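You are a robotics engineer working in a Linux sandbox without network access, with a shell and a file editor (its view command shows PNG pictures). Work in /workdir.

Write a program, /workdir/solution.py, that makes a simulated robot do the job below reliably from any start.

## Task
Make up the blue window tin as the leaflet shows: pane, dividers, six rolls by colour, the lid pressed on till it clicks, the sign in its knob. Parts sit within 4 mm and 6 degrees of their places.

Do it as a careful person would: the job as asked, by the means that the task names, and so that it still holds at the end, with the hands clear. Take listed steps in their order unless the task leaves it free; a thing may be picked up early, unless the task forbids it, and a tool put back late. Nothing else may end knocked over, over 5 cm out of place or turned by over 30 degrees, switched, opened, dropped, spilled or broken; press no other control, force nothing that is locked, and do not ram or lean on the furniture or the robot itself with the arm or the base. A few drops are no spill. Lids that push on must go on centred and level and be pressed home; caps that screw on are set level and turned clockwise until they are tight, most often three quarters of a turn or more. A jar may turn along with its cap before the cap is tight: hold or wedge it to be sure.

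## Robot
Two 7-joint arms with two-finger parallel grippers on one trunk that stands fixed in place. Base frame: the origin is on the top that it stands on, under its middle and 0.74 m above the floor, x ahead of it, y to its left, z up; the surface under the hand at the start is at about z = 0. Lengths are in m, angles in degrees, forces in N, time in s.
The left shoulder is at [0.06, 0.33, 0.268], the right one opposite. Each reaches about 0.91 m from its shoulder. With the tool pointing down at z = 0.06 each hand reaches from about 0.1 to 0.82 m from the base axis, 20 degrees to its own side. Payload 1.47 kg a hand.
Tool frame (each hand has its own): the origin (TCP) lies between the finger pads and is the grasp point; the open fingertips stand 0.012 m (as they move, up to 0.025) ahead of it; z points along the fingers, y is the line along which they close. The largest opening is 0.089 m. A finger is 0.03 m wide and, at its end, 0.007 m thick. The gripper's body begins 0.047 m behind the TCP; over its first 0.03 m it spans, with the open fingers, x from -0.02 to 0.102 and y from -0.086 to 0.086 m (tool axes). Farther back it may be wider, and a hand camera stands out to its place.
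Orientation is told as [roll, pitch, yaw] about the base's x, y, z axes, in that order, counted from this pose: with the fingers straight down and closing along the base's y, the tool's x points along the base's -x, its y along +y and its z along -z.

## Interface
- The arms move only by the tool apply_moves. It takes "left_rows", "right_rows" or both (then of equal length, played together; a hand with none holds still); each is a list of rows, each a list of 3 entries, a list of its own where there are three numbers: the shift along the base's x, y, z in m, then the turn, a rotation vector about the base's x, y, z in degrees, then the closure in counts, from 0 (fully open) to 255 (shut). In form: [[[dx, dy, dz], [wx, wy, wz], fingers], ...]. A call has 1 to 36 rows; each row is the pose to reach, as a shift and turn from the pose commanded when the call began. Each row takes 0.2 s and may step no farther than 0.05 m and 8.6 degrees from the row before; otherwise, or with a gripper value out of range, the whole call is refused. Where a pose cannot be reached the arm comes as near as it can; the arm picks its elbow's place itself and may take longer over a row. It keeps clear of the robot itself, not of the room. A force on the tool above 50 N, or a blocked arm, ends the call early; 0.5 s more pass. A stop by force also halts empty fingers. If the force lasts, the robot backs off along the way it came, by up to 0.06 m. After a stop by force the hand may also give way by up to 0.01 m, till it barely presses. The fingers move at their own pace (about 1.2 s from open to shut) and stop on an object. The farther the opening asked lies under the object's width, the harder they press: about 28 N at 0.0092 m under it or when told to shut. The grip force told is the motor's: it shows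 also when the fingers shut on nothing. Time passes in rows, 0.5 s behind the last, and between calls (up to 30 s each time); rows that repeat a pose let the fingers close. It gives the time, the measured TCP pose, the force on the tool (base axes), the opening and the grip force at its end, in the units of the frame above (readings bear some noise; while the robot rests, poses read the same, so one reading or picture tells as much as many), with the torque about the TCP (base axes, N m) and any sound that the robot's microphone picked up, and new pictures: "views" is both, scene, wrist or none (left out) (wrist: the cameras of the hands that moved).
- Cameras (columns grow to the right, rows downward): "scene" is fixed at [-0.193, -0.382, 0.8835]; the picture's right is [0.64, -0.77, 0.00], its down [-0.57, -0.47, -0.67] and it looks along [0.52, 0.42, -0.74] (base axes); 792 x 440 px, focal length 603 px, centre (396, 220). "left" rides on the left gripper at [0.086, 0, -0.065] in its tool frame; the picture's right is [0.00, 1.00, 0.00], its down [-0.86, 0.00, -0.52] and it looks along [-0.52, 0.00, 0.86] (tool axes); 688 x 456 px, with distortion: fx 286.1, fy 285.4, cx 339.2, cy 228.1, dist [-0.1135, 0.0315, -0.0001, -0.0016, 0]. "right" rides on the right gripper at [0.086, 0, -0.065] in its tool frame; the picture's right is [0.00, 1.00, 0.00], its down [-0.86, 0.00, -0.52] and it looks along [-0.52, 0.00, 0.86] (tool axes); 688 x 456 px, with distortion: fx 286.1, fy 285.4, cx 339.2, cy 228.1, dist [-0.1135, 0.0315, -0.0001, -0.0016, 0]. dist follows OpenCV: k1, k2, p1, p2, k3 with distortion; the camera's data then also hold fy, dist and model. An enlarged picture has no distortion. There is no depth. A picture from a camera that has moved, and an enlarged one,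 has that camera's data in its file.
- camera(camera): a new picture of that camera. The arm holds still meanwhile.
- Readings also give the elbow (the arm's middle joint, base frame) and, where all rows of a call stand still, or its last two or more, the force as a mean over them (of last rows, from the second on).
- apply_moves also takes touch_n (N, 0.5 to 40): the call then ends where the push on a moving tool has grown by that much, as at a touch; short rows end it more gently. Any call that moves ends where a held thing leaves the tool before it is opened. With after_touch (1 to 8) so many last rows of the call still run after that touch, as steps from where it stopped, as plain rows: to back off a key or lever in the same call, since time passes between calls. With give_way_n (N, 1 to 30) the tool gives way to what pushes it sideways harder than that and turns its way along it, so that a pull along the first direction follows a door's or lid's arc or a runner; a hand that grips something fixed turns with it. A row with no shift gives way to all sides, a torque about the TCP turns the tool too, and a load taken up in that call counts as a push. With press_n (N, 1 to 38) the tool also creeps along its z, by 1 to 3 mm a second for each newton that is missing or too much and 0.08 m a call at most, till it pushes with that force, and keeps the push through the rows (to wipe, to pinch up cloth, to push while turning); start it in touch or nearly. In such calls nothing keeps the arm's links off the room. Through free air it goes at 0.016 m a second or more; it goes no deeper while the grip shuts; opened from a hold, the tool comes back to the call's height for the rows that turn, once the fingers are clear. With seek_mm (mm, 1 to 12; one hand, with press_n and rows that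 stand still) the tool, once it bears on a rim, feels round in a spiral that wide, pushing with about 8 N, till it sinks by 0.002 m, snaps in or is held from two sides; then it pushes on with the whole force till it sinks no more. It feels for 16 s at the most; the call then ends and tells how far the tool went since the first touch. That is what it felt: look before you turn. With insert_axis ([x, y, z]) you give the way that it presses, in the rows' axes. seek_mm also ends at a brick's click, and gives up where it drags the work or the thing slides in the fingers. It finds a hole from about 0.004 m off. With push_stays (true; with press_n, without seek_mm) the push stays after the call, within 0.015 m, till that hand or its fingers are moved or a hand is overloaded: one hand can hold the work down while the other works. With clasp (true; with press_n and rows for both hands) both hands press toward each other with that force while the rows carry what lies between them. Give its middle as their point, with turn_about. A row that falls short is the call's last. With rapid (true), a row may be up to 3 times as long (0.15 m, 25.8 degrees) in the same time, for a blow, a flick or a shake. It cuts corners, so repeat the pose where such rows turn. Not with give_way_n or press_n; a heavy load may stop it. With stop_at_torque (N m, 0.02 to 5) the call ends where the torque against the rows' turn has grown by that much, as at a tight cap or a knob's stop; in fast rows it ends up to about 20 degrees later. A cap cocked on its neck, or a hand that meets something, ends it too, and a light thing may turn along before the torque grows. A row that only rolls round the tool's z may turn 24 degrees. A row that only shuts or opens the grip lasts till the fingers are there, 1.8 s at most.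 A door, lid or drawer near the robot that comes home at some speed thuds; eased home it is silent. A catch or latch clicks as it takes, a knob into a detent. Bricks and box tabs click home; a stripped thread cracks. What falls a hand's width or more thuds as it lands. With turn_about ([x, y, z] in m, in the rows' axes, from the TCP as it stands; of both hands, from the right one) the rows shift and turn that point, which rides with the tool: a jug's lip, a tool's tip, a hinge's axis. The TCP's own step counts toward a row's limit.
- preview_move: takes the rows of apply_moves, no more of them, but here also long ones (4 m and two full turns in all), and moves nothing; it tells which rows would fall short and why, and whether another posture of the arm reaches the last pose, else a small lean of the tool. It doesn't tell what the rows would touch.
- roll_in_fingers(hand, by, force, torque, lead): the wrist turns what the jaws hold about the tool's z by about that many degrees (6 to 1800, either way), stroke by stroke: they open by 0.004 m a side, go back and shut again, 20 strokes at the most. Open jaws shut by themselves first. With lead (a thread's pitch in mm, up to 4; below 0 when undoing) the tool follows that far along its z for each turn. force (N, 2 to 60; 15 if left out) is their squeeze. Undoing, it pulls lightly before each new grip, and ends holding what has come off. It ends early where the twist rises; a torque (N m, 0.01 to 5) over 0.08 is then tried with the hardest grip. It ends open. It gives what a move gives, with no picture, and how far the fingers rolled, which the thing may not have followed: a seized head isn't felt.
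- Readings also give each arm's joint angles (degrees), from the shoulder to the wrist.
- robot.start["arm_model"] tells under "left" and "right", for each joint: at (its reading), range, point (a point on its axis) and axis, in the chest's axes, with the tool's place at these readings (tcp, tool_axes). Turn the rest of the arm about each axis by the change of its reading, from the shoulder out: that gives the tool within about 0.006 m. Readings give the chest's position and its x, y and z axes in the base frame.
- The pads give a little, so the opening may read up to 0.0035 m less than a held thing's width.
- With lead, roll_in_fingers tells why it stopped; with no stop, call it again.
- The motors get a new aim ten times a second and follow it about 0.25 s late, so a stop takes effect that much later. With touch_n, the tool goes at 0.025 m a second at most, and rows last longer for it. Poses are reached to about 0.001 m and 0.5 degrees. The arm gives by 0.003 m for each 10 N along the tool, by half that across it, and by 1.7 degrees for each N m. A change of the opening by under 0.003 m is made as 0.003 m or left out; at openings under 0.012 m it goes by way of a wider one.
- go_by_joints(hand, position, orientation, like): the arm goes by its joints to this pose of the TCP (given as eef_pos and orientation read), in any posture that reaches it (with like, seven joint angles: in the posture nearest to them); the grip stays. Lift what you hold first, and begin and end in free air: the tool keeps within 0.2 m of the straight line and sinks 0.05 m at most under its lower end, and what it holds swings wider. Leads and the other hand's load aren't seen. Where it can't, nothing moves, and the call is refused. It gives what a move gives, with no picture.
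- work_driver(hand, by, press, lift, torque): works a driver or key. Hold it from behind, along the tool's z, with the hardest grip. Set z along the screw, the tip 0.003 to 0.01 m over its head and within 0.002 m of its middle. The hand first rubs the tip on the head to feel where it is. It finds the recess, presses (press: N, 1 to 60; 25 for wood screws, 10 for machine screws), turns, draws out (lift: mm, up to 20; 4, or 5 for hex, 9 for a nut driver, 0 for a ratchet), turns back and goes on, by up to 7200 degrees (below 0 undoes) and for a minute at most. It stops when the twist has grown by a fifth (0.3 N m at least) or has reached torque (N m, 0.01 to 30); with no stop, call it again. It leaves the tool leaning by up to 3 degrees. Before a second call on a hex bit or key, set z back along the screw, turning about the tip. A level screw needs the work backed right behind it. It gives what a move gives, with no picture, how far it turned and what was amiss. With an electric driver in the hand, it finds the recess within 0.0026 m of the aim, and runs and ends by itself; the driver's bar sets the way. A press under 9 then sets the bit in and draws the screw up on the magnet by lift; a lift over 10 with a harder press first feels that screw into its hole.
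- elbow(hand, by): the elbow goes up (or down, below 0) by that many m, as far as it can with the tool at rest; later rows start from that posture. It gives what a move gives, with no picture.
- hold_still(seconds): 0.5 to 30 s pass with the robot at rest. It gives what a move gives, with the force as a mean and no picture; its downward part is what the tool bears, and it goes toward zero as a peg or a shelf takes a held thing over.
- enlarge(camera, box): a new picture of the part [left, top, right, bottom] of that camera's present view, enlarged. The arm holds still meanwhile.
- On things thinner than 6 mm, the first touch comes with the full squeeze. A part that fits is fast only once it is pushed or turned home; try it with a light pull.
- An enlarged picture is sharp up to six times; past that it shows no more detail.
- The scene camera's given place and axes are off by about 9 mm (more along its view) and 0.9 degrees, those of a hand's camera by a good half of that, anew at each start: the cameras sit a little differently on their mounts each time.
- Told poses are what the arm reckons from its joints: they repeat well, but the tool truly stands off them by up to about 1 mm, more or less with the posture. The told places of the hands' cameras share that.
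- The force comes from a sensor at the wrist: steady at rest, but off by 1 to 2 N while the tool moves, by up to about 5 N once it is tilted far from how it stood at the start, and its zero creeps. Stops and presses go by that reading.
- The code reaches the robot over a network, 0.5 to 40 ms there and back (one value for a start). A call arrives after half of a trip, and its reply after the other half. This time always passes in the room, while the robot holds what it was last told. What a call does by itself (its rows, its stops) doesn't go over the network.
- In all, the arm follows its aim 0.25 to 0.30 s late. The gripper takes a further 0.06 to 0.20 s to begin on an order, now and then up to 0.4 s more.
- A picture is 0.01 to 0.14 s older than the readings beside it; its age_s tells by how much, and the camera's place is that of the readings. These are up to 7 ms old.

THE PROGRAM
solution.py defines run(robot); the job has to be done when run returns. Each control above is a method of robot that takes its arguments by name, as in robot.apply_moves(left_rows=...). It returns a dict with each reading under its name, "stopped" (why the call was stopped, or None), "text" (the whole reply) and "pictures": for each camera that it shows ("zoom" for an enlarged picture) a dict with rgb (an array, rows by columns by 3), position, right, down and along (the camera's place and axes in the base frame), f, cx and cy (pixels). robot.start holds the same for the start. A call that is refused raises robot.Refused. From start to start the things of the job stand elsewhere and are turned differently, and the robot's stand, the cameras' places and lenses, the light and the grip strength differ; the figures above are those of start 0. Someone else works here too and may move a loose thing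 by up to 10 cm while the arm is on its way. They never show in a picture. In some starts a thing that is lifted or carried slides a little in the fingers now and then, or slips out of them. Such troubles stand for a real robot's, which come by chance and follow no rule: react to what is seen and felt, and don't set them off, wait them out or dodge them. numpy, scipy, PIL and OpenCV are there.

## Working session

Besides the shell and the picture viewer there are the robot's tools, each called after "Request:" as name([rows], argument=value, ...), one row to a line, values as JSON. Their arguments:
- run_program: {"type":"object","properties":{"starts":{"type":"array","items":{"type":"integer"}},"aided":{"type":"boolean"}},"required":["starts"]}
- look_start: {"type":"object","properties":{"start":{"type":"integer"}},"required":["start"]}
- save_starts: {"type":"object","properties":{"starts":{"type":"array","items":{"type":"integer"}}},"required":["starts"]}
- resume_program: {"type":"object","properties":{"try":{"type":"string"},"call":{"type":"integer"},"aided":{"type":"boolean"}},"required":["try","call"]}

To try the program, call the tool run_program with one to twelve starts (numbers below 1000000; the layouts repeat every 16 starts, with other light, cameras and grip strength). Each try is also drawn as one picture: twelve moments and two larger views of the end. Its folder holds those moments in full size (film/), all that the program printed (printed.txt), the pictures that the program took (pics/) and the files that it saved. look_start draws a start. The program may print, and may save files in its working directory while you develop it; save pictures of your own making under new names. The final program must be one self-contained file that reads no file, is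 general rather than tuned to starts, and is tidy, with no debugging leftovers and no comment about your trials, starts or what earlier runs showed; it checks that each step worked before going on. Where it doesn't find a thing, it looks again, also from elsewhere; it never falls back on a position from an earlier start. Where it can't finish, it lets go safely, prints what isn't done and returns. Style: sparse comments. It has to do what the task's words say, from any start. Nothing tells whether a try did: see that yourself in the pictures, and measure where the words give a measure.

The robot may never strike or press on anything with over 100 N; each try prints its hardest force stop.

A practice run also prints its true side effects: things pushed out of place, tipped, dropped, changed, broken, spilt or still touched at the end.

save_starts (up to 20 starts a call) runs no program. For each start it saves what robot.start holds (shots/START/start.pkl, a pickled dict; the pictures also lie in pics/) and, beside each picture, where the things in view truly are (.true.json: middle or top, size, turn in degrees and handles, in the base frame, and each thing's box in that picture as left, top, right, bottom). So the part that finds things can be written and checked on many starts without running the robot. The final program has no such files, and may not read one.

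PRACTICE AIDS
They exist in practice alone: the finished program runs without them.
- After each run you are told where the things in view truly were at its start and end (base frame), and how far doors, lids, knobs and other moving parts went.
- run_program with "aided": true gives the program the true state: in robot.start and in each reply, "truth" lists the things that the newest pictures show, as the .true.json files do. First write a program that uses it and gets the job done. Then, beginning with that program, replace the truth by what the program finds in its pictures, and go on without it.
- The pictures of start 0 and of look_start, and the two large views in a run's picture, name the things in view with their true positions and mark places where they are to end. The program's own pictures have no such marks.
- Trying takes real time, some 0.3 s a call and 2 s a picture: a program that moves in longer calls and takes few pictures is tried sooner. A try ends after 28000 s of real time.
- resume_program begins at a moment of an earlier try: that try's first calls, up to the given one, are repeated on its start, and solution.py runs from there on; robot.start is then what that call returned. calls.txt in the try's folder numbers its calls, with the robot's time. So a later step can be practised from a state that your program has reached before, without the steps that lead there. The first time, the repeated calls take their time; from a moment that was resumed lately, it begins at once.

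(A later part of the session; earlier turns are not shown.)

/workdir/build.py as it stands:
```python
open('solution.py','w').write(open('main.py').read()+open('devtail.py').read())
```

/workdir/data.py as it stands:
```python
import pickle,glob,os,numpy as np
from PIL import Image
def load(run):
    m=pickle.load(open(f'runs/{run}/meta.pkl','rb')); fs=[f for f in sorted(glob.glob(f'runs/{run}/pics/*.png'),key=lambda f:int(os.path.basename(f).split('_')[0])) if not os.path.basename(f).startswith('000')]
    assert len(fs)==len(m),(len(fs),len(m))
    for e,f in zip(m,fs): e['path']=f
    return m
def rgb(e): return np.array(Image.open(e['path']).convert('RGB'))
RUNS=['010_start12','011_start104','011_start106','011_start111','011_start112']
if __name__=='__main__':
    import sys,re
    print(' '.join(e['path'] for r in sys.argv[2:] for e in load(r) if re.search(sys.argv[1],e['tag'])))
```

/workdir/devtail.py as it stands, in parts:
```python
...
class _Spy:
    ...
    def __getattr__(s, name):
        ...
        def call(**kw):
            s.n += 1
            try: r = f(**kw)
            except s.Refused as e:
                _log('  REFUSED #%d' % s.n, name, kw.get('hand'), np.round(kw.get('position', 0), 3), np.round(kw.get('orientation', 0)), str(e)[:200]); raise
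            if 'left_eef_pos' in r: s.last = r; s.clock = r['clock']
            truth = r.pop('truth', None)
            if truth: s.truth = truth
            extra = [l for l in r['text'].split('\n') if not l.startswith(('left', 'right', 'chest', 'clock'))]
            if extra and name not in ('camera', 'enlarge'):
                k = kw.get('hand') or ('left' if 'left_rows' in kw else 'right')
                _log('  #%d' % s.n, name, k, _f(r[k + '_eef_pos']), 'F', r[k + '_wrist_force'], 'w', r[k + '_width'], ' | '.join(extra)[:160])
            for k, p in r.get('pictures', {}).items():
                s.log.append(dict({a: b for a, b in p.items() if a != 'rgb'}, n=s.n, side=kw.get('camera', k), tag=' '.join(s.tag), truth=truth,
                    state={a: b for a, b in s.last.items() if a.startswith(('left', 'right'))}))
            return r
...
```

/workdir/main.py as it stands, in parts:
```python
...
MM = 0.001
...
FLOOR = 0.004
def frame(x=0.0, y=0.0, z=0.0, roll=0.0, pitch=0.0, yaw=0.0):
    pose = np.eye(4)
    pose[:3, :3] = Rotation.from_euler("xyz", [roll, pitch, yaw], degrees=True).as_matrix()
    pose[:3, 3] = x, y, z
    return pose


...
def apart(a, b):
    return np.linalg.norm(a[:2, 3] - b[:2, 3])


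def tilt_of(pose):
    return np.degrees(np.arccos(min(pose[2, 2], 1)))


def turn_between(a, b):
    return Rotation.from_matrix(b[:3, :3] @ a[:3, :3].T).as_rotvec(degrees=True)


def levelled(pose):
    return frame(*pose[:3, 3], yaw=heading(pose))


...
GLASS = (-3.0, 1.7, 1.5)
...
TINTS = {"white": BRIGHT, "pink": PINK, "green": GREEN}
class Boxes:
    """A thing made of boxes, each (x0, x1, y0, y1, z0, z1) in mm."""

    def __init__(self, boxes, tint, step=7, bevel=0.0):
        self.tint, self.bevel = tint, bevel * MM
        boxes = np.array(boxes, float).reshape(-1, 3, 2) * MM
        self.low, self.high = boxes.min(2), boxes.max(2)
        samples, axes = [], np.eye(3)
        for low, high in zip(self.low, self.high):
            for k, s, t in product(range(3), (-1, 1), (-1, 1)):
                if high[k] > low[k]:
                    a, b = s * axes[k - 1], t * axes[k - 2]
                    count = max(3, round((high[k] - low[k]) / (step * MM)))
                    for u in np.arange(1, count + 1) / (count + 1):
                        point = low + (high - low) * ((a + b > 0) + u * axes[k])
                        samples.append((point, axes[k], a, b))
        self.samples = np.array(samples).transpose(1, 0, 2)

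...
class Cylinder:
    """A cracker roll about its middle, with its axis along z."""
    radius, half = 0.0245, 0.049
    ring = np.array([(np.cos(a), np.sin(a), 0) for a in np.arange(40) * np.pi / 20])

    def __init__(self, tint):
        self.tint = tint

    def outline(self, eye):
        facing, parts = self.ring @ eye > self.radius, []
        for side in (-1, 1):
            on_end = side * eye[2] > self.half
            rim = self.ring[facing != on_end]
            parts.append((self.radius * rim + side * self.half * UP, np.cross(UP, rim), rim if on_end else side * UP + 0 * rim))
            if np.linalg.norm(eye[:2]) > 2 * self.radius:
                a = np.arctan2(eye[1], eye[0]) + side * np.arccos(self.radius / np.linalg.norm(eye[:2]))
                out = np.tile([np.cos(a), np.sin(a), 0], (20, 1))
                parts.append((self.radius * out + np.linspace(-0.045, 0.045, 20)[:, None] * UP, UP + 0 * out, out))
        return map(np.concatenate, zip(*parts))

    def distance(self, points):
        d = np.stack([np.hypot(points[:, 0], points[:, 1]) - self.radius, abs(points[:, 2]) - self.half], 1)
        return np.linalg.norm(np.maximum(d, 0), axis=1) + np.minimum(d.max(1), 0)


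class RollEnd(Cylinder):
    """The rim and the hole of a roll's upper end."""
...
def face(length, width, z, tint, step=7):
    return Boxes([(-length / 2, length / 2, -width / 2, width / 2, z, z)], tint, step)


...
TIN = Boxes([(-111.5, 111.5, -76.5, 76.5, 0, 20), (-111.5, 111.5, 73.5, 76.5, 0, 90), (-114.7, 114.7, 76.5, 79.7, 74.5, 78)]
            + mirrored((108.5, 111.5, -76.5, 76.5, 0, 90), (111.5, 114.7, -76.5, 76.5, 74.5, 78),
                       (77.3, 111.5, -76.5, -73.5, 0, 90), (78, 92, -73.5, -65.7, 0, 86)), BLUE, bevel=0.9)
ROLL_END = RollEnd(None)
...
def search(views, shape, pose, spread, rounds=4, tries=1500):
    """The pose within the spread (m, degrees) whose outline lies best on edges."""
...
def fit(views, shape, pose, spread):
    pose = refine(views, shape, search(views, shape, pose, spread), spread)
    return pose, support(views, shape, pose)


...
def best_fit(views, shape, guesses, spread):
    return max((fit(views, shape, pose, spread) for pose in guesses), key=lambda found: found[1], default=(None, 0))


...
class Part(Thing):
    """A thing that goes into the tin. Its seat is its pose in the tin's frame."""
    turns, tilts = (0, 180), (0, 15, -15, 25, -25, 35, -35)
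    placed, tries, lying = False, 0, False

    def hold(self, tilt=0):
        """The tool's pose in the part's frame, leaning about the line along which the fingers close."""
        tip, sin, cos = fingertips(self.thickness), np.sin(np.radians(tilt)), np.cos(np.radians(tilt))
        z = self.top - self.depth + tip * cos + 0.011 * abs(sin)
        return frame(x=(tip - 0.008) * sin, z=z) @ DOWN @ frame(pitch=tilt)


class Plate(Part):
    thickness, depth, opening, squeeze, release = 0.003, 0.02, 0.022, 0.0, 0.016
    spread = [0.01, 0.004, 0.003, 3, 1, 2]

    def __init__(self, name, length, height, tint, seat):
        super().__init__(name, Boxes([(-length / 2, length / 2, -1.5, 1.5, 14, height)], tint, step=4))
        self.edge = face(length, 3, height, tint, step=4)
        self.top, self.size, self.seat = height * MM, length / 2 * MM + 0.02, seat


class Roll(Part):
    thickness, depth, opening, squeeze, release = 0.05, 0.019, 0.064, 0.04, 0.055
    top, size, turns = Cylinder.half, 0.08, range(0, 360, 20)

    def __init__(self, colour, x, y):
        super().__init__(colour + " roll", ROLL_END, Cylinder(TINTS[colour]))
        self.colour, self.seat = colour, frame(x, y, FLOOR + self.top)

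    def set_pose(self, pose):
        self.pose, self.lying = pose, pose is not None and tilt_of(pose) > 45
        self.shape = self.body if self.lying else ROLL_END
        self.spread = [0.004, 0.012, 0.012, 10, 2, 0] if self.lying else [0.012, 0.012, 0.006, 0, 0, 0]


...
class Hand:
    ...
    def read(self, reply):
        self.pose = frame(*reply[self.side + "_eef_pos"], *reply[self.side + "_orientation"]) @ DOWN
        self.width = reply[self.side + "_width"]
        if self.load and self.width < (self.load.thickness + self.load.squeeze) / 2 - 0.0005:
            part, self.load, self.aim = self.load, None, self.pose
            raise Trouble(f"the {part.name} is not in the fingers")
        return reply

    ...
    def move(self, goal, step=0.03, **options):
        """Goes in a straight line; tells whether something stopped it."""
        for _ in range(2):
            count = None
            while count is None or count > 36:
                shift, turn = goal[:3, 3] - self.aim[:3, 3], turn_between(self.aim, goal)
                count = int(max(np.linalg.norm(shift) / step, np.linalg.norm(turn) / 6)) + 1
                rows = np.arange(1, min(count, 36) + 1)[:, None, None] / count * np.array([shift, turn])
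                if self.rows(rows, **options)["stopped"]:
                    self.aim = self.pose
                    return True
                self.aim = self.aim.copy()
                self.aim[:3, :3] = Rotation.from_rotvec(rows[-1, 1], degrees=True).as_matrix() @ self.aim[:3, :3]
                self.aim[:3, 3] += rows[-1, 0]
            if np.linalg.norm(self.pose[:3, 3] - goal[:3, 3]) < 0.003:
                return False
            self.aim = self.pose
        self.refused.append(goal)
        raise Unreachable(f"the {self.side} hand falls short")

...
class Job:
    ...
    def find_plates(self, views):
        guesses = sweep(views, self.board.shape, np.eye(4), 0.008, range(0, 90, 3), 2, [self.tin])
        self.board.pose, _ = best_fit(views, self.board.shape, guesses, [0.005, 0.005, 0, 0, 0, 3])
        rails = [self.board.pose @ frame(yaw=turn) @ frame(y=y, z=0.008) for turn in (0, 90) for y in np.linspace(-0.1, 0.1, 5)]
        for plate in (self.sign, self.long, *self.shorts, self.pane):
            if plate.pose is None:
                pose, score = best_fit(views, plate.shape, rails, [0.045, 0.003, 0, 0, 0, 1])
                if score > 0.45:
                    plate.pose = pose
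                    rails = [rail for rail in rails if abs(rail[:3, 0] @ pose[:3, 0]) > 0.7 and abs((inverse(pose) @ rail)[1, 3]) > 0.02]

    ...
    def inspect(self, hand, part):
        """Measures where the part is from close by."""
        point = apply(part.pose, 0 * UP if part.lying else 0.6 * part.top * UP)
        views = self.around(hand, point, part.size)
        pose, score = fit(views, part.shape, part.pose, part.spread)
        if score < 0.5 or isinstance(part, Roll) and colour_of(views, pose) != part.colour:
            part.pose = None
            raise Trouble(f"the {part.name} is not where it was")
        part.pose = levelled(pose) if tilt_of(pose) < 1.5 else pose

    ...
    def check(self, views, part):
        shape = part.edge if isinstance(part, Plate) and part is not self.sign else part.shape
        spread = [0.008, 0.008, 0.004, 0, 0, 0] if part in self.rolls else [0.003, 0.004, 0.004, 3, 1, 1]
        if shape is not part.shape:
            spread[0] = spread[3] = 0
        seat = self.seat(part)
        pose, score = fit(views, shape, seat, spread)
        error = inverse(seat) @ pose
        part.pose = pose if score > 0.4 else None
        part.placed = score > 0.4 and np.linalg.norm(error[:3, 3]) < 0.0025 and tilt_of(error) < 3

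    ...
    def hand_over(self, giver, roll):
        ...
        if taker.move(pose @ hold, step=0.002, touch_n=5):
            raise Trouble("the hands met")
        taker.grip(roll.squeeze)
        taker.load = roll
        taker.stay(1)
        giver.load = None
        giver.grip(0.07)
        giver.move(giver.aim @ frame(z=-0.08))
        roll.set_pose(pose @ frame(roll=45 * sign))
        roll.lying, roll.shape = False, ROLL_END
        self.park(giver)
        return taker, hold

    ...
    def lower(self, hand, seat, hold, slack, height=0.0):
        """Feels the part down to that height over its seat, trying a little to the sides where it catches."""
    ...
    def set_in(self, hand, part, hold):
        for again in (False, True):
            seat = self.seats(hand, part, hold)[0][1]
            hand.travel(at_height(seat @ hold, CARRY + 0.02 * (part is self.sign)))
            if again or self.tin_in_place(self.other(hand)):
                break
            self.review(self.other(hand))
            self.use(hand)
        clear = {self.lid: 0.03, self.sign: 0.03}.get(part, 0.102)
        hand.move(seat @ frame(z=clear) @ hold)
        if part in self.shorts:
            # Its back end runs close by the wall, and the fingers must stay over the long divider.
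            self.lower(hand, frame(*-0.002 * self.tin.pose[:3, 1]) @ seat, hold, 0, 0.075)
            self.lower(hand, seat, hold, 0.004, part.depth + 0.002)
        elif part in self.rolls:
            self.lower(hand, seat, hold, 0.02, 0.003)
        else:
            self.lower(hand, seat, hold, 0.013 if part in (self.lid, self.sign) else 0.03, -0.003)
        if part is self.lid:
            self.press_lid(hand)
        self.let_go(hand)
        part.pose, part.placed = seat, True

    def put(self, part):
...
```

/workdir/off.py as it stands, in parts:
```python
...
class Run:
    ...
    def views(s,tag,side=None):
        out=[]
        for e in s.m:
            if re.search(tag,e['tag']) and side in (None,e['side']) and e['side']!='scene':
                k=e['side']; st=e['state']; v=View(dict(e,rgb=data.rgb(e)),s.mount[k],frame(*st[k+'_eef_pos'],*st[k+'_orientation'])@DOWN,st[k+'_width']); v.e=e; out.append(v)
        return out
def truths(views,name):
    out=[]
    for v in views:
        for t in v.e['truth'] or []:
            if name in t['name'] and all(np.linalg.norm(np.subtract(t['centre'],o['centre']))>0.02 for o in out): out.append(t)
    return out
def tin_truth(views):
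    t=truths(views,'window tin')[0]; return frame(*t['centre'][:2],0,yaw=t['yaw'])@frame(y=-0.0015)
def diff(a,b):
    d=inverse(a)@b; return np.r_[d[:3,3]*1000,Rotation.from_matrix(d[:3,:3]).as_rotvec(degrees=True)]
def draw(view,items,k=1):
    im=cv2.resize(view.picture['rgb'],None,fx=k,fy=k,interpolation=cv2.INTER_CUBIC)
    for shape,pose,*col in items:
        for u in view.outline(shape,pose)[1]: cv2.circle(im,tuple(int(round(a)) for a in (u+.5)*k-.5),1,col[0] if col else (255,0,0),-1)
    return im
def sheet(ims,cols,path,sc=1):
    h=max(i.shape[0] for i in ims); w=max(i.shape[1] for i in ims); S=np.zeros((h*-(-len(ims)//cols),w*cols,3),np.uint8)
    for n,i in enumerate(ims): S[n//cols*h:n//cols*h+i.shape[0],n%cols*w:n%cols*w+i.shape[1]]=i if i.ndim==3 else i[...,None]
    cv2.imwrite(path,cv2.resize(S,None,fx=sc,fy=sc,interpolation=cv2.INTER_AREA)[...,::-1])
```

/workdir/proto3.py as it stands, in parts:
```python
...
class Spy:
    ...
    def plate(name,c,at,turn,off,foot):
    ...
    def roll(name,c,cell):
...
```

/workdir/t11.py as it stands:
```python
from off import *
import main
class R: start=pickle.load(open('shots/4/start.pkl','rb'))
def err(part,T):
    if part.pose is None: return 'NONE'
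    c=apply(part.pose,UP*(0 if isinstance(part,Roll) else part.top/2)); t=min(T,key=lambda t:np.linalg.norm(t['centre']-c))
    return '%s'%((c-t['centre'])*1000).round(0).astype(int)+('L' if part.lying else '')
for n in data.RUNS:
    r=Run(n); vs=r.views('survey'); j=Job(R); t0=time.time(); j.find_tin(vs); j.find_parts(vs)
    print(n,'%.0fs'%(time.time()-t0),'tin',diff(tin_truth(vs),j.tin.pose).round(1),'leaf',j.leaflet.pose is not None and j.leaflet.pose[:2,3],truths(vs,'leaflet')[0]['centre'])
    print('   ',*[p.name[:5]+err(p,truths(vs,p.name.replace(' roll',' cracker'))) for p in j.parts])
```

View /workdir/v/a.png

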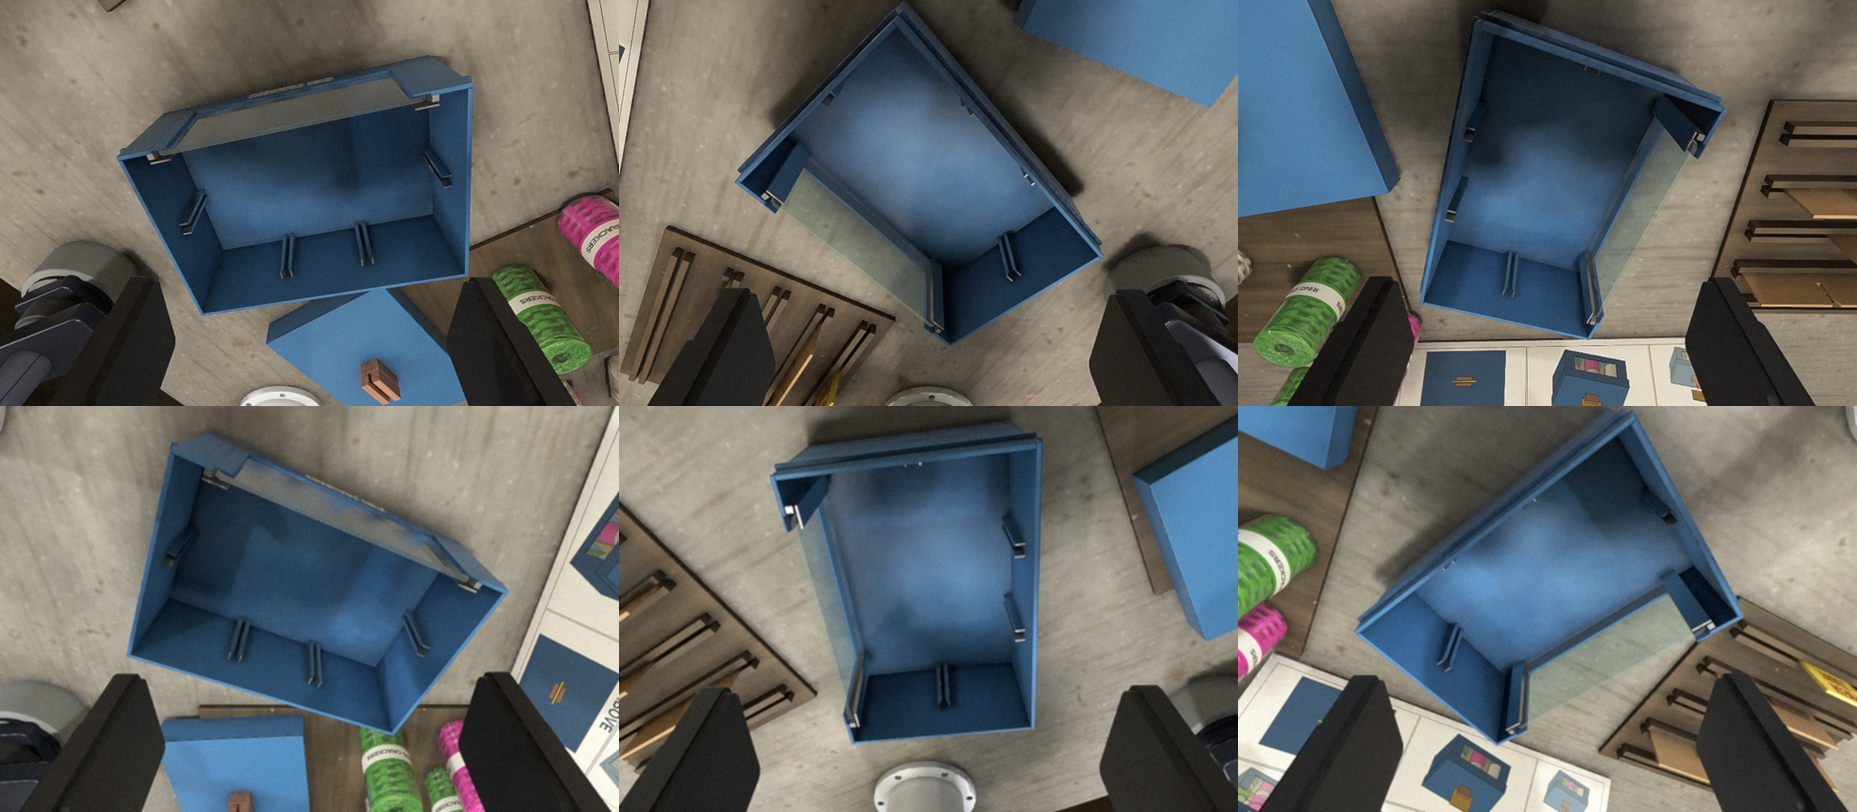

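```bash
cd /workdir && python3 - <<'E'
s=open('main.py').read()
s=s.replace('''    def __init__(self, boxes, tint, step=7, bevel=0.0):''','''    def __init__(self, boxes, tint, step=7, bevel=0.0, above=-np.inf):''')
s=s.replace("self.samples = np.array(samples).transpose(1, 0, 2)","self.samples = np.array([s for s in samples if s[0][2] > above * MM]).transpose(1, 0, 2)")
s=s.replace('''        super().__init__(name, Boxes([(-length / 2, length / 2, -1.5, 1.5, 14, height)], tint, step=4))
        self.edge = face(length, 3, height, tint, step=4)
        self.top, self.size, self.seat = height * MM, length / 2 * MM + 0.02, seat
''','''        box = [(-length / 2, length / 2, -1.5, 1.5, 14, height)]
        super().__init__(name, Boxes(box, tint, step=4))
        self.edge = Boxes(box, None if tint is GLASS else tint, step=4, above=height - 1)
        self.top, self.size, self.seat = height * MM, length / 2 * MM + 0.02, seat

    def set_pose(self, pose, inside=False):
        self.pose = pose
        self.shape = self.edge if inside else self.body
        self.spread = [0, 0.003, 0.004, 0, 1.5, 1] if inside else [0.01, 0.004, 0.003, 3, 1, 2]
''').replace("    spread = [0.01, 0.004, 0.003, 3, 1, 2]\n\n    def __init__(self, name, length","\n    def __init__(self, name, length")
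s=s.replace('''    placed, tries, lying = False, 0, False

''','''    placed, tries, lying = False, 0, False

    def set_pose(self, pose, inside=False):
        self.pose = pose

''').replace("    def set_pose(self, pose):\n        self.pose, self.lying","    def set_pose(self, pose, inside=False):\n        self.pose, self.lying")
s=s.replace('''                pose, score = best_fit(views, plate.shape, rails, [0.045, 0.003, 0, 0, 0, 1])
                if score > 0.45:
                    plate.pose = pose
''','''                pose, score = best_fit(views, plate.body, rails, [0.045, 0.003, 0, 0, 0, 1])
                if score > 0.45:
                    plate.set_pose(pose)
''')
s=s.replace('''        shape = part.edge if isinstance(part, Plate) and part is not self.sign else part.shape
        spread = [0.008, 0.008, 0.004, 0, 0, 0] if part in self.rolls else [0.003, 0.004, 0.004, 3, 1, 1]
        if shape is not part.shape:
            spread[0] = spread[3] = 0
        seat = self.seat(part)
        pose, score = fit(views, shape, seat, spread)
''','''        seat = self.seat(part)
        pose, score = fit(views, part.shape, seat, part.spread)
        if score < 0.6:
            pose, score = best_fit(views, part.shape, [frame(z=z) @ seat for z in np.arange(0, 0.03, 0.007)], part.spread)
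''').replace("        part.pose, part.placed = seat, True\n","        part.set_pose(seat, inside=part is not self.sign)\n        part.placed = True\n")
a=s.index("            count = None\n"); b=s.index("            if np.linalg.norm(self.pose[:3, 3] - goal[:3, 3]) < 0.003:")
s=s[:a]+'''            shift, turn = goal[:3, 3] - self.aim[:3, 3], turn_between(self.aim, goal)
            count = int(max(np.linalg.norm(shift) / step, np.linalg.norm(turn) / 6)) + 1
            start = self.aim
            for first in range(0, count, 36):
                rows = np.arange(1, min(count - first, 36) + 1)[:, None, None] / count * np.array([shift, turn])
                stopped = self.rows(rows, **options)["stopped"]
                share = (self.pose - start)[:3, 3] @ shift / (shift @ shift + 1e-9) if stopped else (first + len(rows)) / count
                self.aim = np.eye(4)
                self.aim[:3, :3] = Rotation.from_rotvec(min(share, 1) * turn, degrees=True).as_matrix() @ start[:3, :3]
                self.aim[:3, 3] = start[:3, 3] + share * shift
                if stopped:
                    return True
'''+s[b:]
open('main.py','w').write(s)
E
cat > t14.py <<'E'
from off import *
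import sys
class R: start=pickle.load(open('shots/4/start.pkl','rb'))
for n in ('012_start204','012_start208'):
    r=Run(n); j=Job(R)
    for tag in ('^review$','^review:pane'):
        vs=r.views(tag)[:3]; T,s=fit(vs,TIN,tin_truth(vs),[.004,.004,0,0,0,2]); j.tin.pose=T; p=j.pane; p.set_pose(j.seat(p),True)
        for z in (0,.007,.014,.021):
            q,s=fit(vs,p.shape,frame(z=z)@p.pose,p.spread); print(n,tag,round(float(s),2),diff(p.pose,q).round(1))
E
python3 t14.py
```

```text
012_start204 ^review$ 0.2 [-0.  -0.7 -2.2 -0.  -0.2 -0. ]
012_start204 ^review$ 0.21 [ 0.  -1.7  5.1 -0.   1.2 -0.8]
012_start204 ^review$ 0.2 [-0.1 -4.6 20.7 -0.  -1.8 -0.1]
012_start204 ^review$ 0.19 [ 0.  -3.9 21.1  0.  -1.7 -0.6]
012_start204 ^review:pane 0.94 [-0.   0.5 -3.1  0.   0.1  0.2]
012_start204 ^review:pane 0.42 [-0.  -2.1  4.2 -0.  -0.3  0. ]
012_start204 ^review:pane 0.41 [ 0.1 -2.8  6.3 -0.  -1.6 -0.4]
012_start204 ^review:pane 0.2 [-0.  -2.4 25.  -0.  -0.7  2. ]
012_start208 ^review$ 0.2 [-0.  -2.4  4.1 -0.  -0.3  0. ]
012_start208 ^review$ 0.2 [ 0.  -2.3  4.1 -0.  -0.3  0. ]
012_start208 ^review$ 0.17 [ 0.  -3.5 10.8 -0.  -1.2 -1.8]
012_start208 ^review$ 0.18 [-0.   3.8 24.9  0.  -0.3  1.4]
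012_start208 ^review:pane 0.63 [-0.   0.9 -5.   0.  -0.1 -0.1]
012_start208 ^review:pane 0.46 [-0.  -1.4  3.4 -0.  -2.4 -0.7]
012_start208 ^review:pane 0.41 [ 0.  -3.5 10.9 -0.  -0.4 -0.1]
012_start208 ^review:pane 0.39 [-0.  -4.6 14.7  0.  -0.7 -0.2]
```

```bash
cd /workdir && python3 - <<'E'
s=open('main.py').read()
s=s.replace("        if score < 0.6:\n            pose, score = best_fit(views, part.shape, [frame(z=z)","        if score < 0.5:\n            pose, score = best_fit(views, part.shape, [frame(z=z)")
s=s.replace("part.placed = score > 0.4 and np.linalg.norm(error[:3, 3]) < 0.0025 and tilt_of(error) < 3","part.placed = score > 0.4 and apart(pose, seat) < 0.0025 and error[2, 3] < 0.0035 and tilt_of(error) < 3")
open('main.py','w').write(s)
s=open('devtail.py').read()
s=s.replace("' | '.join(extra)[:160]","' | '.join(extra).split('; the commanded')[0].replace('the force on the tool changed by as much as was asked','touch')[:160]")
open('devtail.py','w').write(s)
E
python3 build.py
```

```text
(no output)
```

Request:
run_program(starts=[204,208], aided=true)

```text
start 204: the program ran to its end; ended at 1128 s after 580 calls; force stops 0; side effects: none; picture: runs/013_start204/film.png
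truly, at the start (base frame, m): blue window tin middle [0.273, 0.016, 0.045], turned 166.0 degrees; window pane middle [0.413, 0.336, 0.05], turned -86.0 degrees; long divider middle [0.363, 0.332, 0.036], turned -86.0 degrees; short divider middle [0.265, 0.296, 0.036], turned -86.0 degrees; short divider middle [0.311, 0.359, 0.036], turned -86.0 degrees; yellow sign middle [0.213, 0.322, 0.036], turned -86.0 degrees; white cracker roll middle [0.403, -0.308, 0.057], turned -168.0 degrees; white cracker roll middle [0.524, -0.447, 0.025], turned 2.0 degrees; pink cracker roll middle [0.431, -0.476, 0.025], turned -2.0 degrees; pink cracker roll middle [0.491, -0.141, 0.057], turned 100.0 degrees; green cracker roll middle [0.413, -0.198, 0.057], turned -137.0 degrees; green cracker roll middle [0.522, -0.221, 0.057], turned 59.0 degrees; blue tin lid middle [0.239, -0.245, 0.036], turned 104.0 degrees; cracker tin leaflet middle [0.605, 0.071, 0.133], turned -84.0 degrees; slotted board middle [0.313, 0.329, 0.011], turned -86.0 degrees; roll board middle [0.37, -0.266, 0.004], turned -84.0 degrees
truly, at the end (base frame, m): blue window tin middle [0.272, 0.012, 0.045], turned 166.0 degrees; window pane middle [0.291, 0.082, 0.046], turned -14.0 degrees; long divider middle [0.272, 0.01, 0.032], turned -14.0 degrees; short divider middle [0.237, 0.019, 0.032], turned -104.0 degrees; short divider middle [0.307, 0.002, 0.032], turned 76.0 degrees; yellow sign middle [0.211, 0.323, 0.036], turned -86.0 degrees; white cracker roll middle [0.332, -0.042, 0.053], turned 178.0 degrees; white cracker roll middle [0.35, 0.026, 0.053], turned 42.0 degrees; pink cracker roll middle [0.431, -0.476, 0.025], turned -2.0 degrees; pink cracker roll middle [0.262, -0.023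, 0.053], turned 65.0 degrees; green cracker roll middle [0.413, -0.198, 0.057], turned -137.0 degrees; green cracker roll middle [0.522, -0.221, 0.057], turned 59.0 degrees; blue tin lid middle [0.239, -0.245, 0.036], turned 104.0 degrees; slotted board middle [0.311, 0.329, 0.011], turned -86.0 degrees; roll board middle [0.37, -0.266, 0.004], turned -84.0 degrees
pink roll: the pink roll is not where it was
pink roll: the pink roll is not where it was
pink roll: the pink roll is not where it was
pink roll: the pink roll is not where it was
pink roll: the pink roll is not where it was
pink roll: the pink roll is not where it was
Not done: pink roll, green roll, green roll, lid, sign

start 208: the program ran to its end; ended at 1062 s after 542 calls; force stops 0; side effects: none; picture: runs/013_start208/film.png
truly, at the start (base frame, m): blue window tin middle [0.314, 0.148, 0.045], turned 152.0 degrees; window pane middle [0.493, 0.438, 0.05], turned -92.0 degrees; long divider middle [0.443, 0.44, 0.036], turned -92.0 degrees; short divider middle [0.342, 0.415, 0.036], turned -92.0 degrees; short divider middle [0.394, 0.473, 0.036], turned -92.0 degrees; yellow sign middle [0.293, 0.447, 0.036], turned -92.0 degrees; white cracker roll middle [0.386, -0.199, 0.057], turned 97.0 degrees; white cracker roll middle [0.458, -0.265, 0.057], turned 120.0 degrees; pink cracker roll middle [0.356, -0.355, 0.025], turned 174.0 degrees; pink cracker roll middle [0.471, -0.074, 0.057], turned -126.0 degrees; green cracker roll middle [0.379, -0.058, 0.057], turned 79.0 degrees; green cracker roll middle [0.462, -0.158, 0.057], turned -86.0 degrees; blue tin lid middle [0.209, -0.136, 0.038], turned 88.0 degrees; roll board middle [0.329, -0.145, 0.004],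 turned -96.0 degrees; cracker tin leaflet middle [0.628, 0.136, 0.133], turned -96.0 degrees; slotted board middle [0.393, 0.443, 0.011], turned -92.0 degrees
truly, at the end (base frame, m): blue window tin middle [0.313, 0.146, 0.045], turned 152.0 degrees; window pane middle [0.346, 0.212, 0.046], turned 152.0 degrees; long divider middle [0.312, 0.145, 0.032], turned 152.0 degrees; short divider middle [0.343, 0.128, 0.032], turned 63.0 degrees; short divider middle [0.28, 0.161, 0.032], turned 62.0 degrees; yellow sign middle [0.292, 0.447, 0.036], turned -93.0 degrees; white cracker roll middle [0.359, 0.081, 0.053], turned 51.0 degrees; white cracker roll middle [0.392, 0.143, 0.053], turned 94.0 degrees; pink cracker roll middle [0.356, -0.355, 0.025], turned 174.0 degrees; pink cracker roll middle [0.296, 0.114, 0.053], turned 166.0 degrees; green cracker roll middle [0.379, -0.058, 0.057], turned 79.0 degrees; green cracker roll middle [0.462, -0.158, 0.057], turned -86.0 degrees; blue tin lid middle [0.209, -0.136, 0.038], turned 88.0 degrees; roll board middle [0.329, -0.145, 0.004], turned -96.0 degrees; slotted board middle [0.392, 0.443, 0.011], turned -93.0 degrees
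pink roll: the pink roll is not where it was
pink roll: the pink roll is not where it was
pink roll: the pink roll is not where it was
pink roll: the pink roll is not where it was
pink roll: the pink roll is not where it was
pink roll: the pink roll is not where it was
Not done: pink roll, green roll, green roll, lid, sign
```

```bash
cd /workdir && sed -n 4,62p runs/013_start204/log.txt | cut -c1-170 | grep -v "^ *[0-9]* recover"; grep -E "TROUBLE|lower|inspect|REF" runs/013_start208/log.txt | cut -c1-150 | head -24
```

```text
   123 review #68 left [272.9 18.0 0.0][0.0 0.0 166.3] vs truth [0.6 -0.4 -0.0] tilt 0
   140 inspect:pane #78 left [0.92] [411.5 335.8 8.0][0.0 0.0 93.7] vs truth [-0.1 1.5 0.0] tilt 0
   160 pick:pane #87 left [0.94] tilt 0 0.0029
   164 tin_in_place #90 (np.True_, [0.96])
   189   #95 apply_moves left [290.3 86.5 93.4] F [-0.1, 0.0, 0.5] w 0.0029 stopped in row 36 (left hand): touch
   189 lower #95 [-0.6 0.4 0.4][0.1 0.0 0.2]
   208 check:pane #108 True [0.94] [0.0 0.8 -3.6][0.0 -0.1 0.0] vs truth [1.3 0.4 -3.6] tilt 0
   208 review:pane #108 left [272.9 17.9 0.0][0.0 0.0 166.2] vs truth [0.6 -0.3 -0.0] tilt 0
   226 inspect:long_divider #118 left [0.82] [361.6 332.3 9.0][0.0 0.0 93.7] vs truth [0.3 0.4 1.0] tilt 0
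   246 pick:long_divider #127 left [0.99] tilt 0 0.0029
   250 tin_in_place #130 (np.True_, [0.9])
   276   #135 apply_moves left [272.3 13.9 66.1] F [0.1, -0.3, 0.3] w 0.0029 stopped in row 36 (left hand): touch
   276 lower #135 [-0.5 0.0 1.1][0.1 0.1 0.1]
   294 check:long_divider #148 True [0.96] [0.0 -0.5 0.2][-0.0 -0.2 -0.1] vs truth [-0.0 -0.2 0.2] tilt 0
   294 review:long_divider #148 left [272.8 17.7 0.0][0.0 0.0 166.2] vs truth [0.6 -0.1 -0.0] tilt 0
   310 inspect:short_divider #158 left [0.76] [309.4 358.6 8.4][0.0 0.0 93.7] vs truth [-0.3 0.6 0.4] tilt 0
   333 pick:short_divider #167 left [0.96] tilt 0 0.0029
   337 tin_in_place #170 (np.True_, [0.9])
   346 lower #173 [-0.1 -0.6 75.2][-0.1 -0.1 0.1]
   359 lower #176 [0.1 -0.4 21.8][0.0 -0.1 0.1]
   380 check:short_divider #189 True [0.94] [-0.0 0.1 0.0][-0.0 0.3 0.1] vs truth [1.2 0.4 0.0] tilt 0
   380 review:short_divider #189 left [273.0 17.5 0.0][0.0 0.0 166.2] vs truth [0.4 0.1 -0.0] tilt 0
   399 inspect:short_divider #202 left [0.79] [263.3 295.7 8.2][0.0 0.0 93.5] vs truth [-0.2 0.7 0.2] tilt 0
   421 pick:short_divider #213 left [0.94] tilt 15 0.0029
   425 tin_in_place #216 (np.True_, [0.92])
   434 lower #219 [-0.3 -0.5 75.2][-0.1 -0.1 0.3]
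   448 lower #222 [-0.6 -0.2 21.6][-0.1 -0.1 0.3]
   468 check:short_divider #236 True [1.0] [-0.0 -0.1 0.2][-0.0 -0.1 -0.3] vs truth [-0.2 -0.4 0.2] tilt 0
   468 review:short_divider #236 left [272.8 17.5 0.0][0.0 0.0 166.2] vs truth [0.5 0.1 -0.0] tilt 0
   490 inspect:white_roll #248 right [0.84] [402.5 -308.0 57.1][0.0 0.0 0.0] vs truth [-0.5 -0.0 0.1] tilt 0
   510 pick:white_roll #257 right [0.98] tilt 0 0.0493
   513 tin_in_place #260 (np.True_, [0.88])
   537 lower #265 [-0.1 0.2 3.3][0.3 0.0 0.1]
   560 check:white_roll #279 True [0.88] [-0.1 0.6 -0.0][0.0 0.0 -0.0] vs truth [-0.1 0.1 -0.0] tilt 0
   560 review:white_roll #279 right [272.8 16.3 0.0][0.0 0.0 165.6] vs truth [0.8 -0.7 -0.0] tilt 0
   575 inspect:white_roll #288 right [0.51] [524.3 -449.2 23.5][0.9 88.6 91.9] vs truth [1.4 -0.3 -2.3] tilt 90
   598 pick:white_roll #297 right [0.55] tilt 0 0.0488
   603    crinkles 0.0032 [0.51]
   611    crinkles 0.0546 [0.87]
   636 hand_over:white_roll #323 [0.51, 0.87, 0.82]
   639 tin_in_place #326 (np.True_, [0.92])
   663 lower #331 [-0.4 -0.2 2.9][0.0 0.1 -0.0]
   681 check:white_roll #344 True [0.82] [0.1 0.9 -0.2][0.0 0.0 0.0] vs truth [-0.2 0.4 -0.2] tilt 0
   681 check:white_roll #344 True [0.91] [0.0 -0.2 -0.2][0.0 0.0 0.0] vs truth [-0.5 -0.7 -0.2] tilt 0
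   681 review:white_roll #344 left [272.9 16.1 0.0][0.0 0.0 165.8] vs truth [0.6 -0.5 -0.0] tilt 0
   704 inspect:pink_roll #356 right [0.86] [491.0 -140.7 57.0][0.0 0.0 0.0] vs truth [0.0 0.3 -0.0] tilt 0
   724 pick:pink_roll #365 right [0.95] tilt 0 0.0493
   728 tin_in_place #369 (np.True_, [0.87])
   752 lower #374 [0.4 0.2 3.2][-0.2 -0.1 0.1]
   774 check:white_roll #389 True [0.9] [0.0 0.7 0.1][0.0 0.0 -0.0] vs truth [-0.6 0.1 0.1] tilt 0
   774 check:white_roll #389 True [0.94] [0.2 -0.3 0.0][0.0 0.0 -0.0] vs truth [0.2 -0.6 0.0] tilt 0
   774 check:pink_roll #389 True [0.88] [0.6 -0.3 0.0][0.0 0.0 -0.0] vs truth [-0.2 0.2 0.0] tilt 0
   774 review:pink_roll #389 right [272.3 14.2 0.0][0.0 0.0 165.6] vs truth [0.2 -0.7 -0.0] tilt 0
   791 TROUBLE #398 inspect:pink_roll the pink roll is not where it was [0.4]
   824 find_parts #424 missing: 
   856 TROUBLE #434 inspect:pink_roll the pink roll is not where it was [0.38]
   891 find_parts #460 missing: 
   128 inspect:pane #76 left [0.79] [492.4 439.0 7.8][0.0 0.0 87.5] vs truth [1.0 0.6 -0.2] tilt 0
   178 lower #93 [-0.1 -0.3 2.6][-0.1 0.1 0.1]
   212 inspect:long_divider #116 left [0.85] [443.4 440.8 8.6][0.0 0.0 87.4] vs truth [0.9 -0.4 0.6] tilt 0
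   263 lower #133 [0.2 -0.3 0.2][-0.0 -0.2 -0.0]
   297 inspect:short_divider #156 left [0.86] [341.4 415.0 8.1][0.0 0.0 87.4] vs truth [0.0 -0.4 0.1] tilt 0
   333 lower #171 [0.3 -0.2 74.9][-0.1 -0.0 0.3]
   346 lower #174 [-0.1 -0.1 22.1][-0.1 -0.0 0.3]
   382 inspect:short_divider #197 left [0.85] [393.4 473.1 8.3][0.0 0.0 87.2] vs truth [1.0 0.7 0.3] tilt 0
   418 lower #212 [-0.0 0.1 74.9][0.0 -0.1 0.1]
   431 lower #215 [-0.2 -0.1 22.3][0.0 -0.1 0.1]
   472 inspect:white_roll #240 right [0.86] [385.7 -199.1 56.6][0.0 0.0 0.0] vs truth [-0.3 -0.1 -0.4] tilt 0
   519 lower #257 [0.1 -0.4 4.0][0.0 0.0 0.1]
   554 inspect:white_roll #280 right [0.9] [458.4 -264.7 56.8][0.0 0.0 0.0] vs truth [0.4 0.3 -0.2] tilt 0
   601 lower #297 [0.2 -0.0 3.0][0.0 -0.1 0.1]
   637 inspect:pink_roll #320 right [0.91] [470.9 -74.2 56.6][0.0 0.0 0.0] vs truth [-0.1 -0.2 -0.4] tilt 0
   684 lower #337 [-0.1 -0.6 3.2][0.2 -0.2 0.2]
   721 TROUBLE #360 inspect:pink_roll the pink roll is not where it was [0.4]
   787 TROUBLE #396 inspect:pink_roll the pink roll is not where it was [0.41]
   857 TROUBLE #432 inspect:pink_roll the pink roll is not where it was [0.42]
   924 TROUBLE #468 inspect:pink_roll the pink roll is not where it was [0.42]
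   991 TROUBLE #504 inspect:pink_roll the pink roll is not where it was [0.42]
  1059 TROUBLE #540 inspect:pink_roll the pink roll is not where it was [0.4]
```

```bash
cd /workdir && cat > t15.py <<'E'
from off import *
ims=[]
for n,tag,col in (('013_start204','inspect:white','white'),('013_start204','inspect:pink','pink'),('013_start208','inspect:pink','pink')):
    r=Run(n); vs=r.views(tag)[3:6]; t=[t for t in truths(vs,col) if t['tilt']>45][0]; T=frame(*t['centre'],pitch=90,yaw=t['yaw']+90)
    for rad,half in ((.0245,.049),(.024,.048),(.0235,.0475),(.023,.047)):
        sh=Cylinder(TINTS[col]); sh.radius,sh.half=rad,half
        q,s=fit(vs,sh,T,[0.004, 0.012, 0.012, 10, 2, 0]); print(n,col,rad,half,round(float(s),2),diff(T,q).round(1))
    ims+=[draw(v,[(Cylinder(None),T,(0,255,255))],1)[60:400,150:540] for v in vs]
sheet(ims[:6],3,'v/a.png',1.5)
E
python3 t15.py
```

```text
013_start204 white 0.0245 0.049 0.51 [ 1.9 -0.2  0.6  0.7 -0.7 -0. ]
013_start204 white 0.024 0.048 0.53 [ 1.5 -0.6 -0.4  0.   0.1  0. ]
013_start204 white 0.0235 0.0475 0.53 [ 0.  -0.1 -0.8 -0.2 -0.2 -0. ]
013_start204 white 0.023 0.047 0.5 [ 0.4 -0.8  0.4 -1.4 -1.  -0. ]
013_start204 pink 0.0245 0.049 0.4 [ 1.1 -0.4 -1.8 -0.8  1.1 -0. ]
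013_start204 pink 0.024 0.048 0.46 [ 2.  -0.   0.3  0.3 -0.5  0. ]
013_start204 pink 0.0235 0.0475 0.73 [ 0.8 -0.   0.2  0.5 -0.1  0. ]
013_start204 pink 0.023 0.047 0.6 [-0.1  0.4  0.2  0.2  0.6  0. ]
013_start208 pink 0.0245 0.049 0.4 [ 3.4  0.8  1.3 -2.   1.4  0. ]
013_start208 pink 0.024 0.048 0.55 [ 2.1  0.6  0.8 -0.6 -0.8 -0. ]
013_start208 pink 0.0235 0.0475 0.73 [ 0.4  0.   0.8 -1.  -0.1  0. ]
013_start208 pink 0.023 0.047 0.5 [-0.9  0.1  1.1 -0.8  0.4 -0. ]
```

View /workdir/v/a.png

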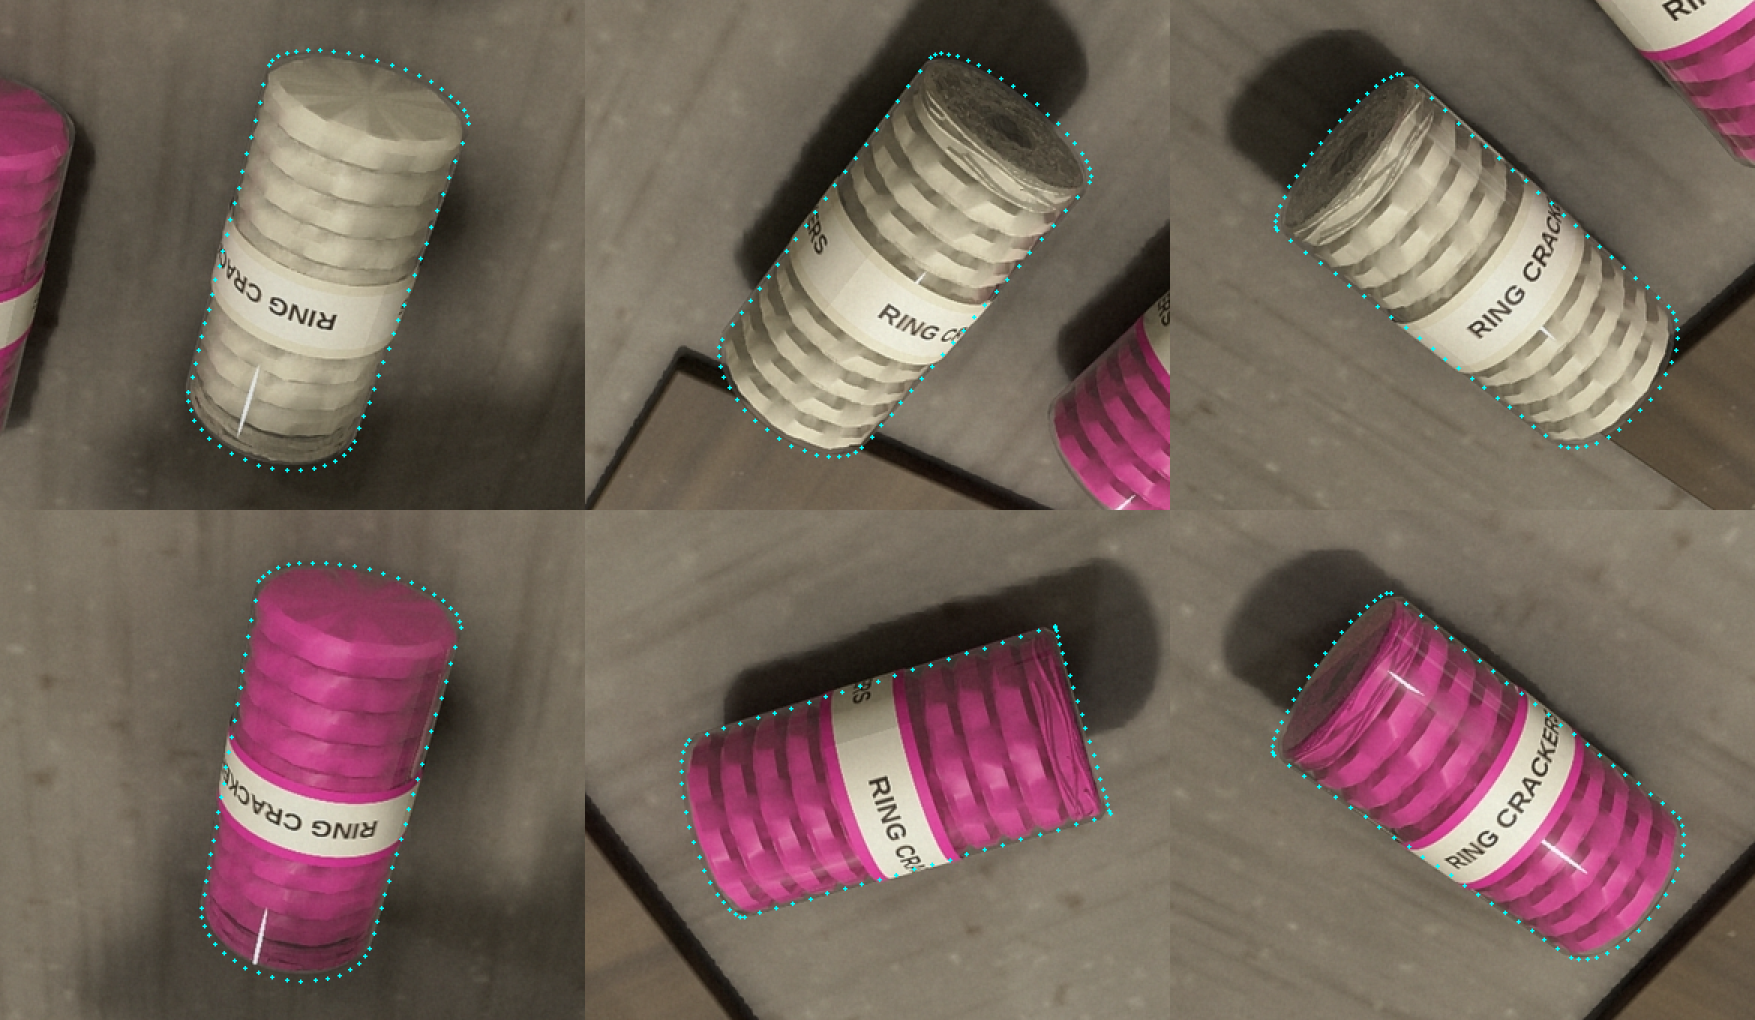

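```bash
cd /workdir && python3 - <<'E'
s=open('main.py').read()
s=s.replace('''    """A cracker roll about its middle, with its axis along z."""
    radius, half = 0.0245, 0.049
''','''    """A cracker roll about its middle, with its axis along z. The crackers show inside a clear film."""
    radius, half, film = 0.0235, 0.0472, 0.0016
''')
s=s.replace("return np.linalg.norm(np.maximum(d, 0), axis=1) + np.minimum(d.max(1), 0)\n\n\nclass RollEnd","return np.linalg.norm(np.maximum(d, 0), axis=1) + np.minimum(d.max(1), 0) - self.film\n\n\nclass RollEnd")
s=s.replace("0.05, 0.019, 0.064, 0.04, 0.055\n    top, size, turns = Cylinder.half, 0.08, range(0, 360, 20)","0.05, 0.019, 0.064, 0.04, 0.053\n    top, turns = 0.049, range(0, 360, 20)")
s=s.replace("self.colour, self.seat = colour, frame(x, y, FLOOR + self.top)","self.colour, self.seat = colour, frame(x, y, FLOOR + self.top, yaw=90)")
s=s.replace("        self.shape = self.body if self.lying else ROLL_END\n","        self.shape, self.size = (self.body, 0.14) if self.lying else (ROLL_END, 0.09)\n")
s=s.replace("self.lower(hand, seat, hold, 0.02, 0.003)","self.lower(hand, seat, hold, 0.02, 0.004)")
s=s.replace("if score < 0.5 or isinstance(part, Roll)","if score < 0.42 or isinstance(part, Roll)")
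s=s.replace('''        roll.set_pose(pose @ frame(roll=45 * sign))
        roll.lying, roll.shape = False, ROLL_END
''','''        roll.set_pose(levelled(pose))
''')
open('main.py','w').write(s)
E
python3 build.py; python3 t11.py | grep -o -E "NONE|leaf False|[a-z]+ ?\[[^]]*\]L"; cat > sumlog.py <<'E'
import sys,re,glob
for f in sorted(sum((glob.glob(f'runs/{a}*/log.txt') for a in sys.argv[1:]),[])):
    print('==',f.split('/')[1]); L=open(f).read().split('\n')
    for i,l in enumerate(L):
        bad=re.search('TROUBLE|REFUSED|END|Traceback|Error|missing: \w|False|heard: (?!snap)|left the tool|blocked|above',l)
        if 'touch' in l and not re.search(r'lower',L[i+1]): bad=1
        if bad: print(re.sub(r'np\.|apply_moves |stopped in row \d+ \(\w+ hand\)','',l)[:190])
E
```

```text
white[-2 -1  3]L
pink [-2 -1  1]L
white[-1 -1  2]L
white[ 0 -1  1]L
green[0 1 0]L
pink [-2 -1  2]L
pink [ 0 -1  0]L
```

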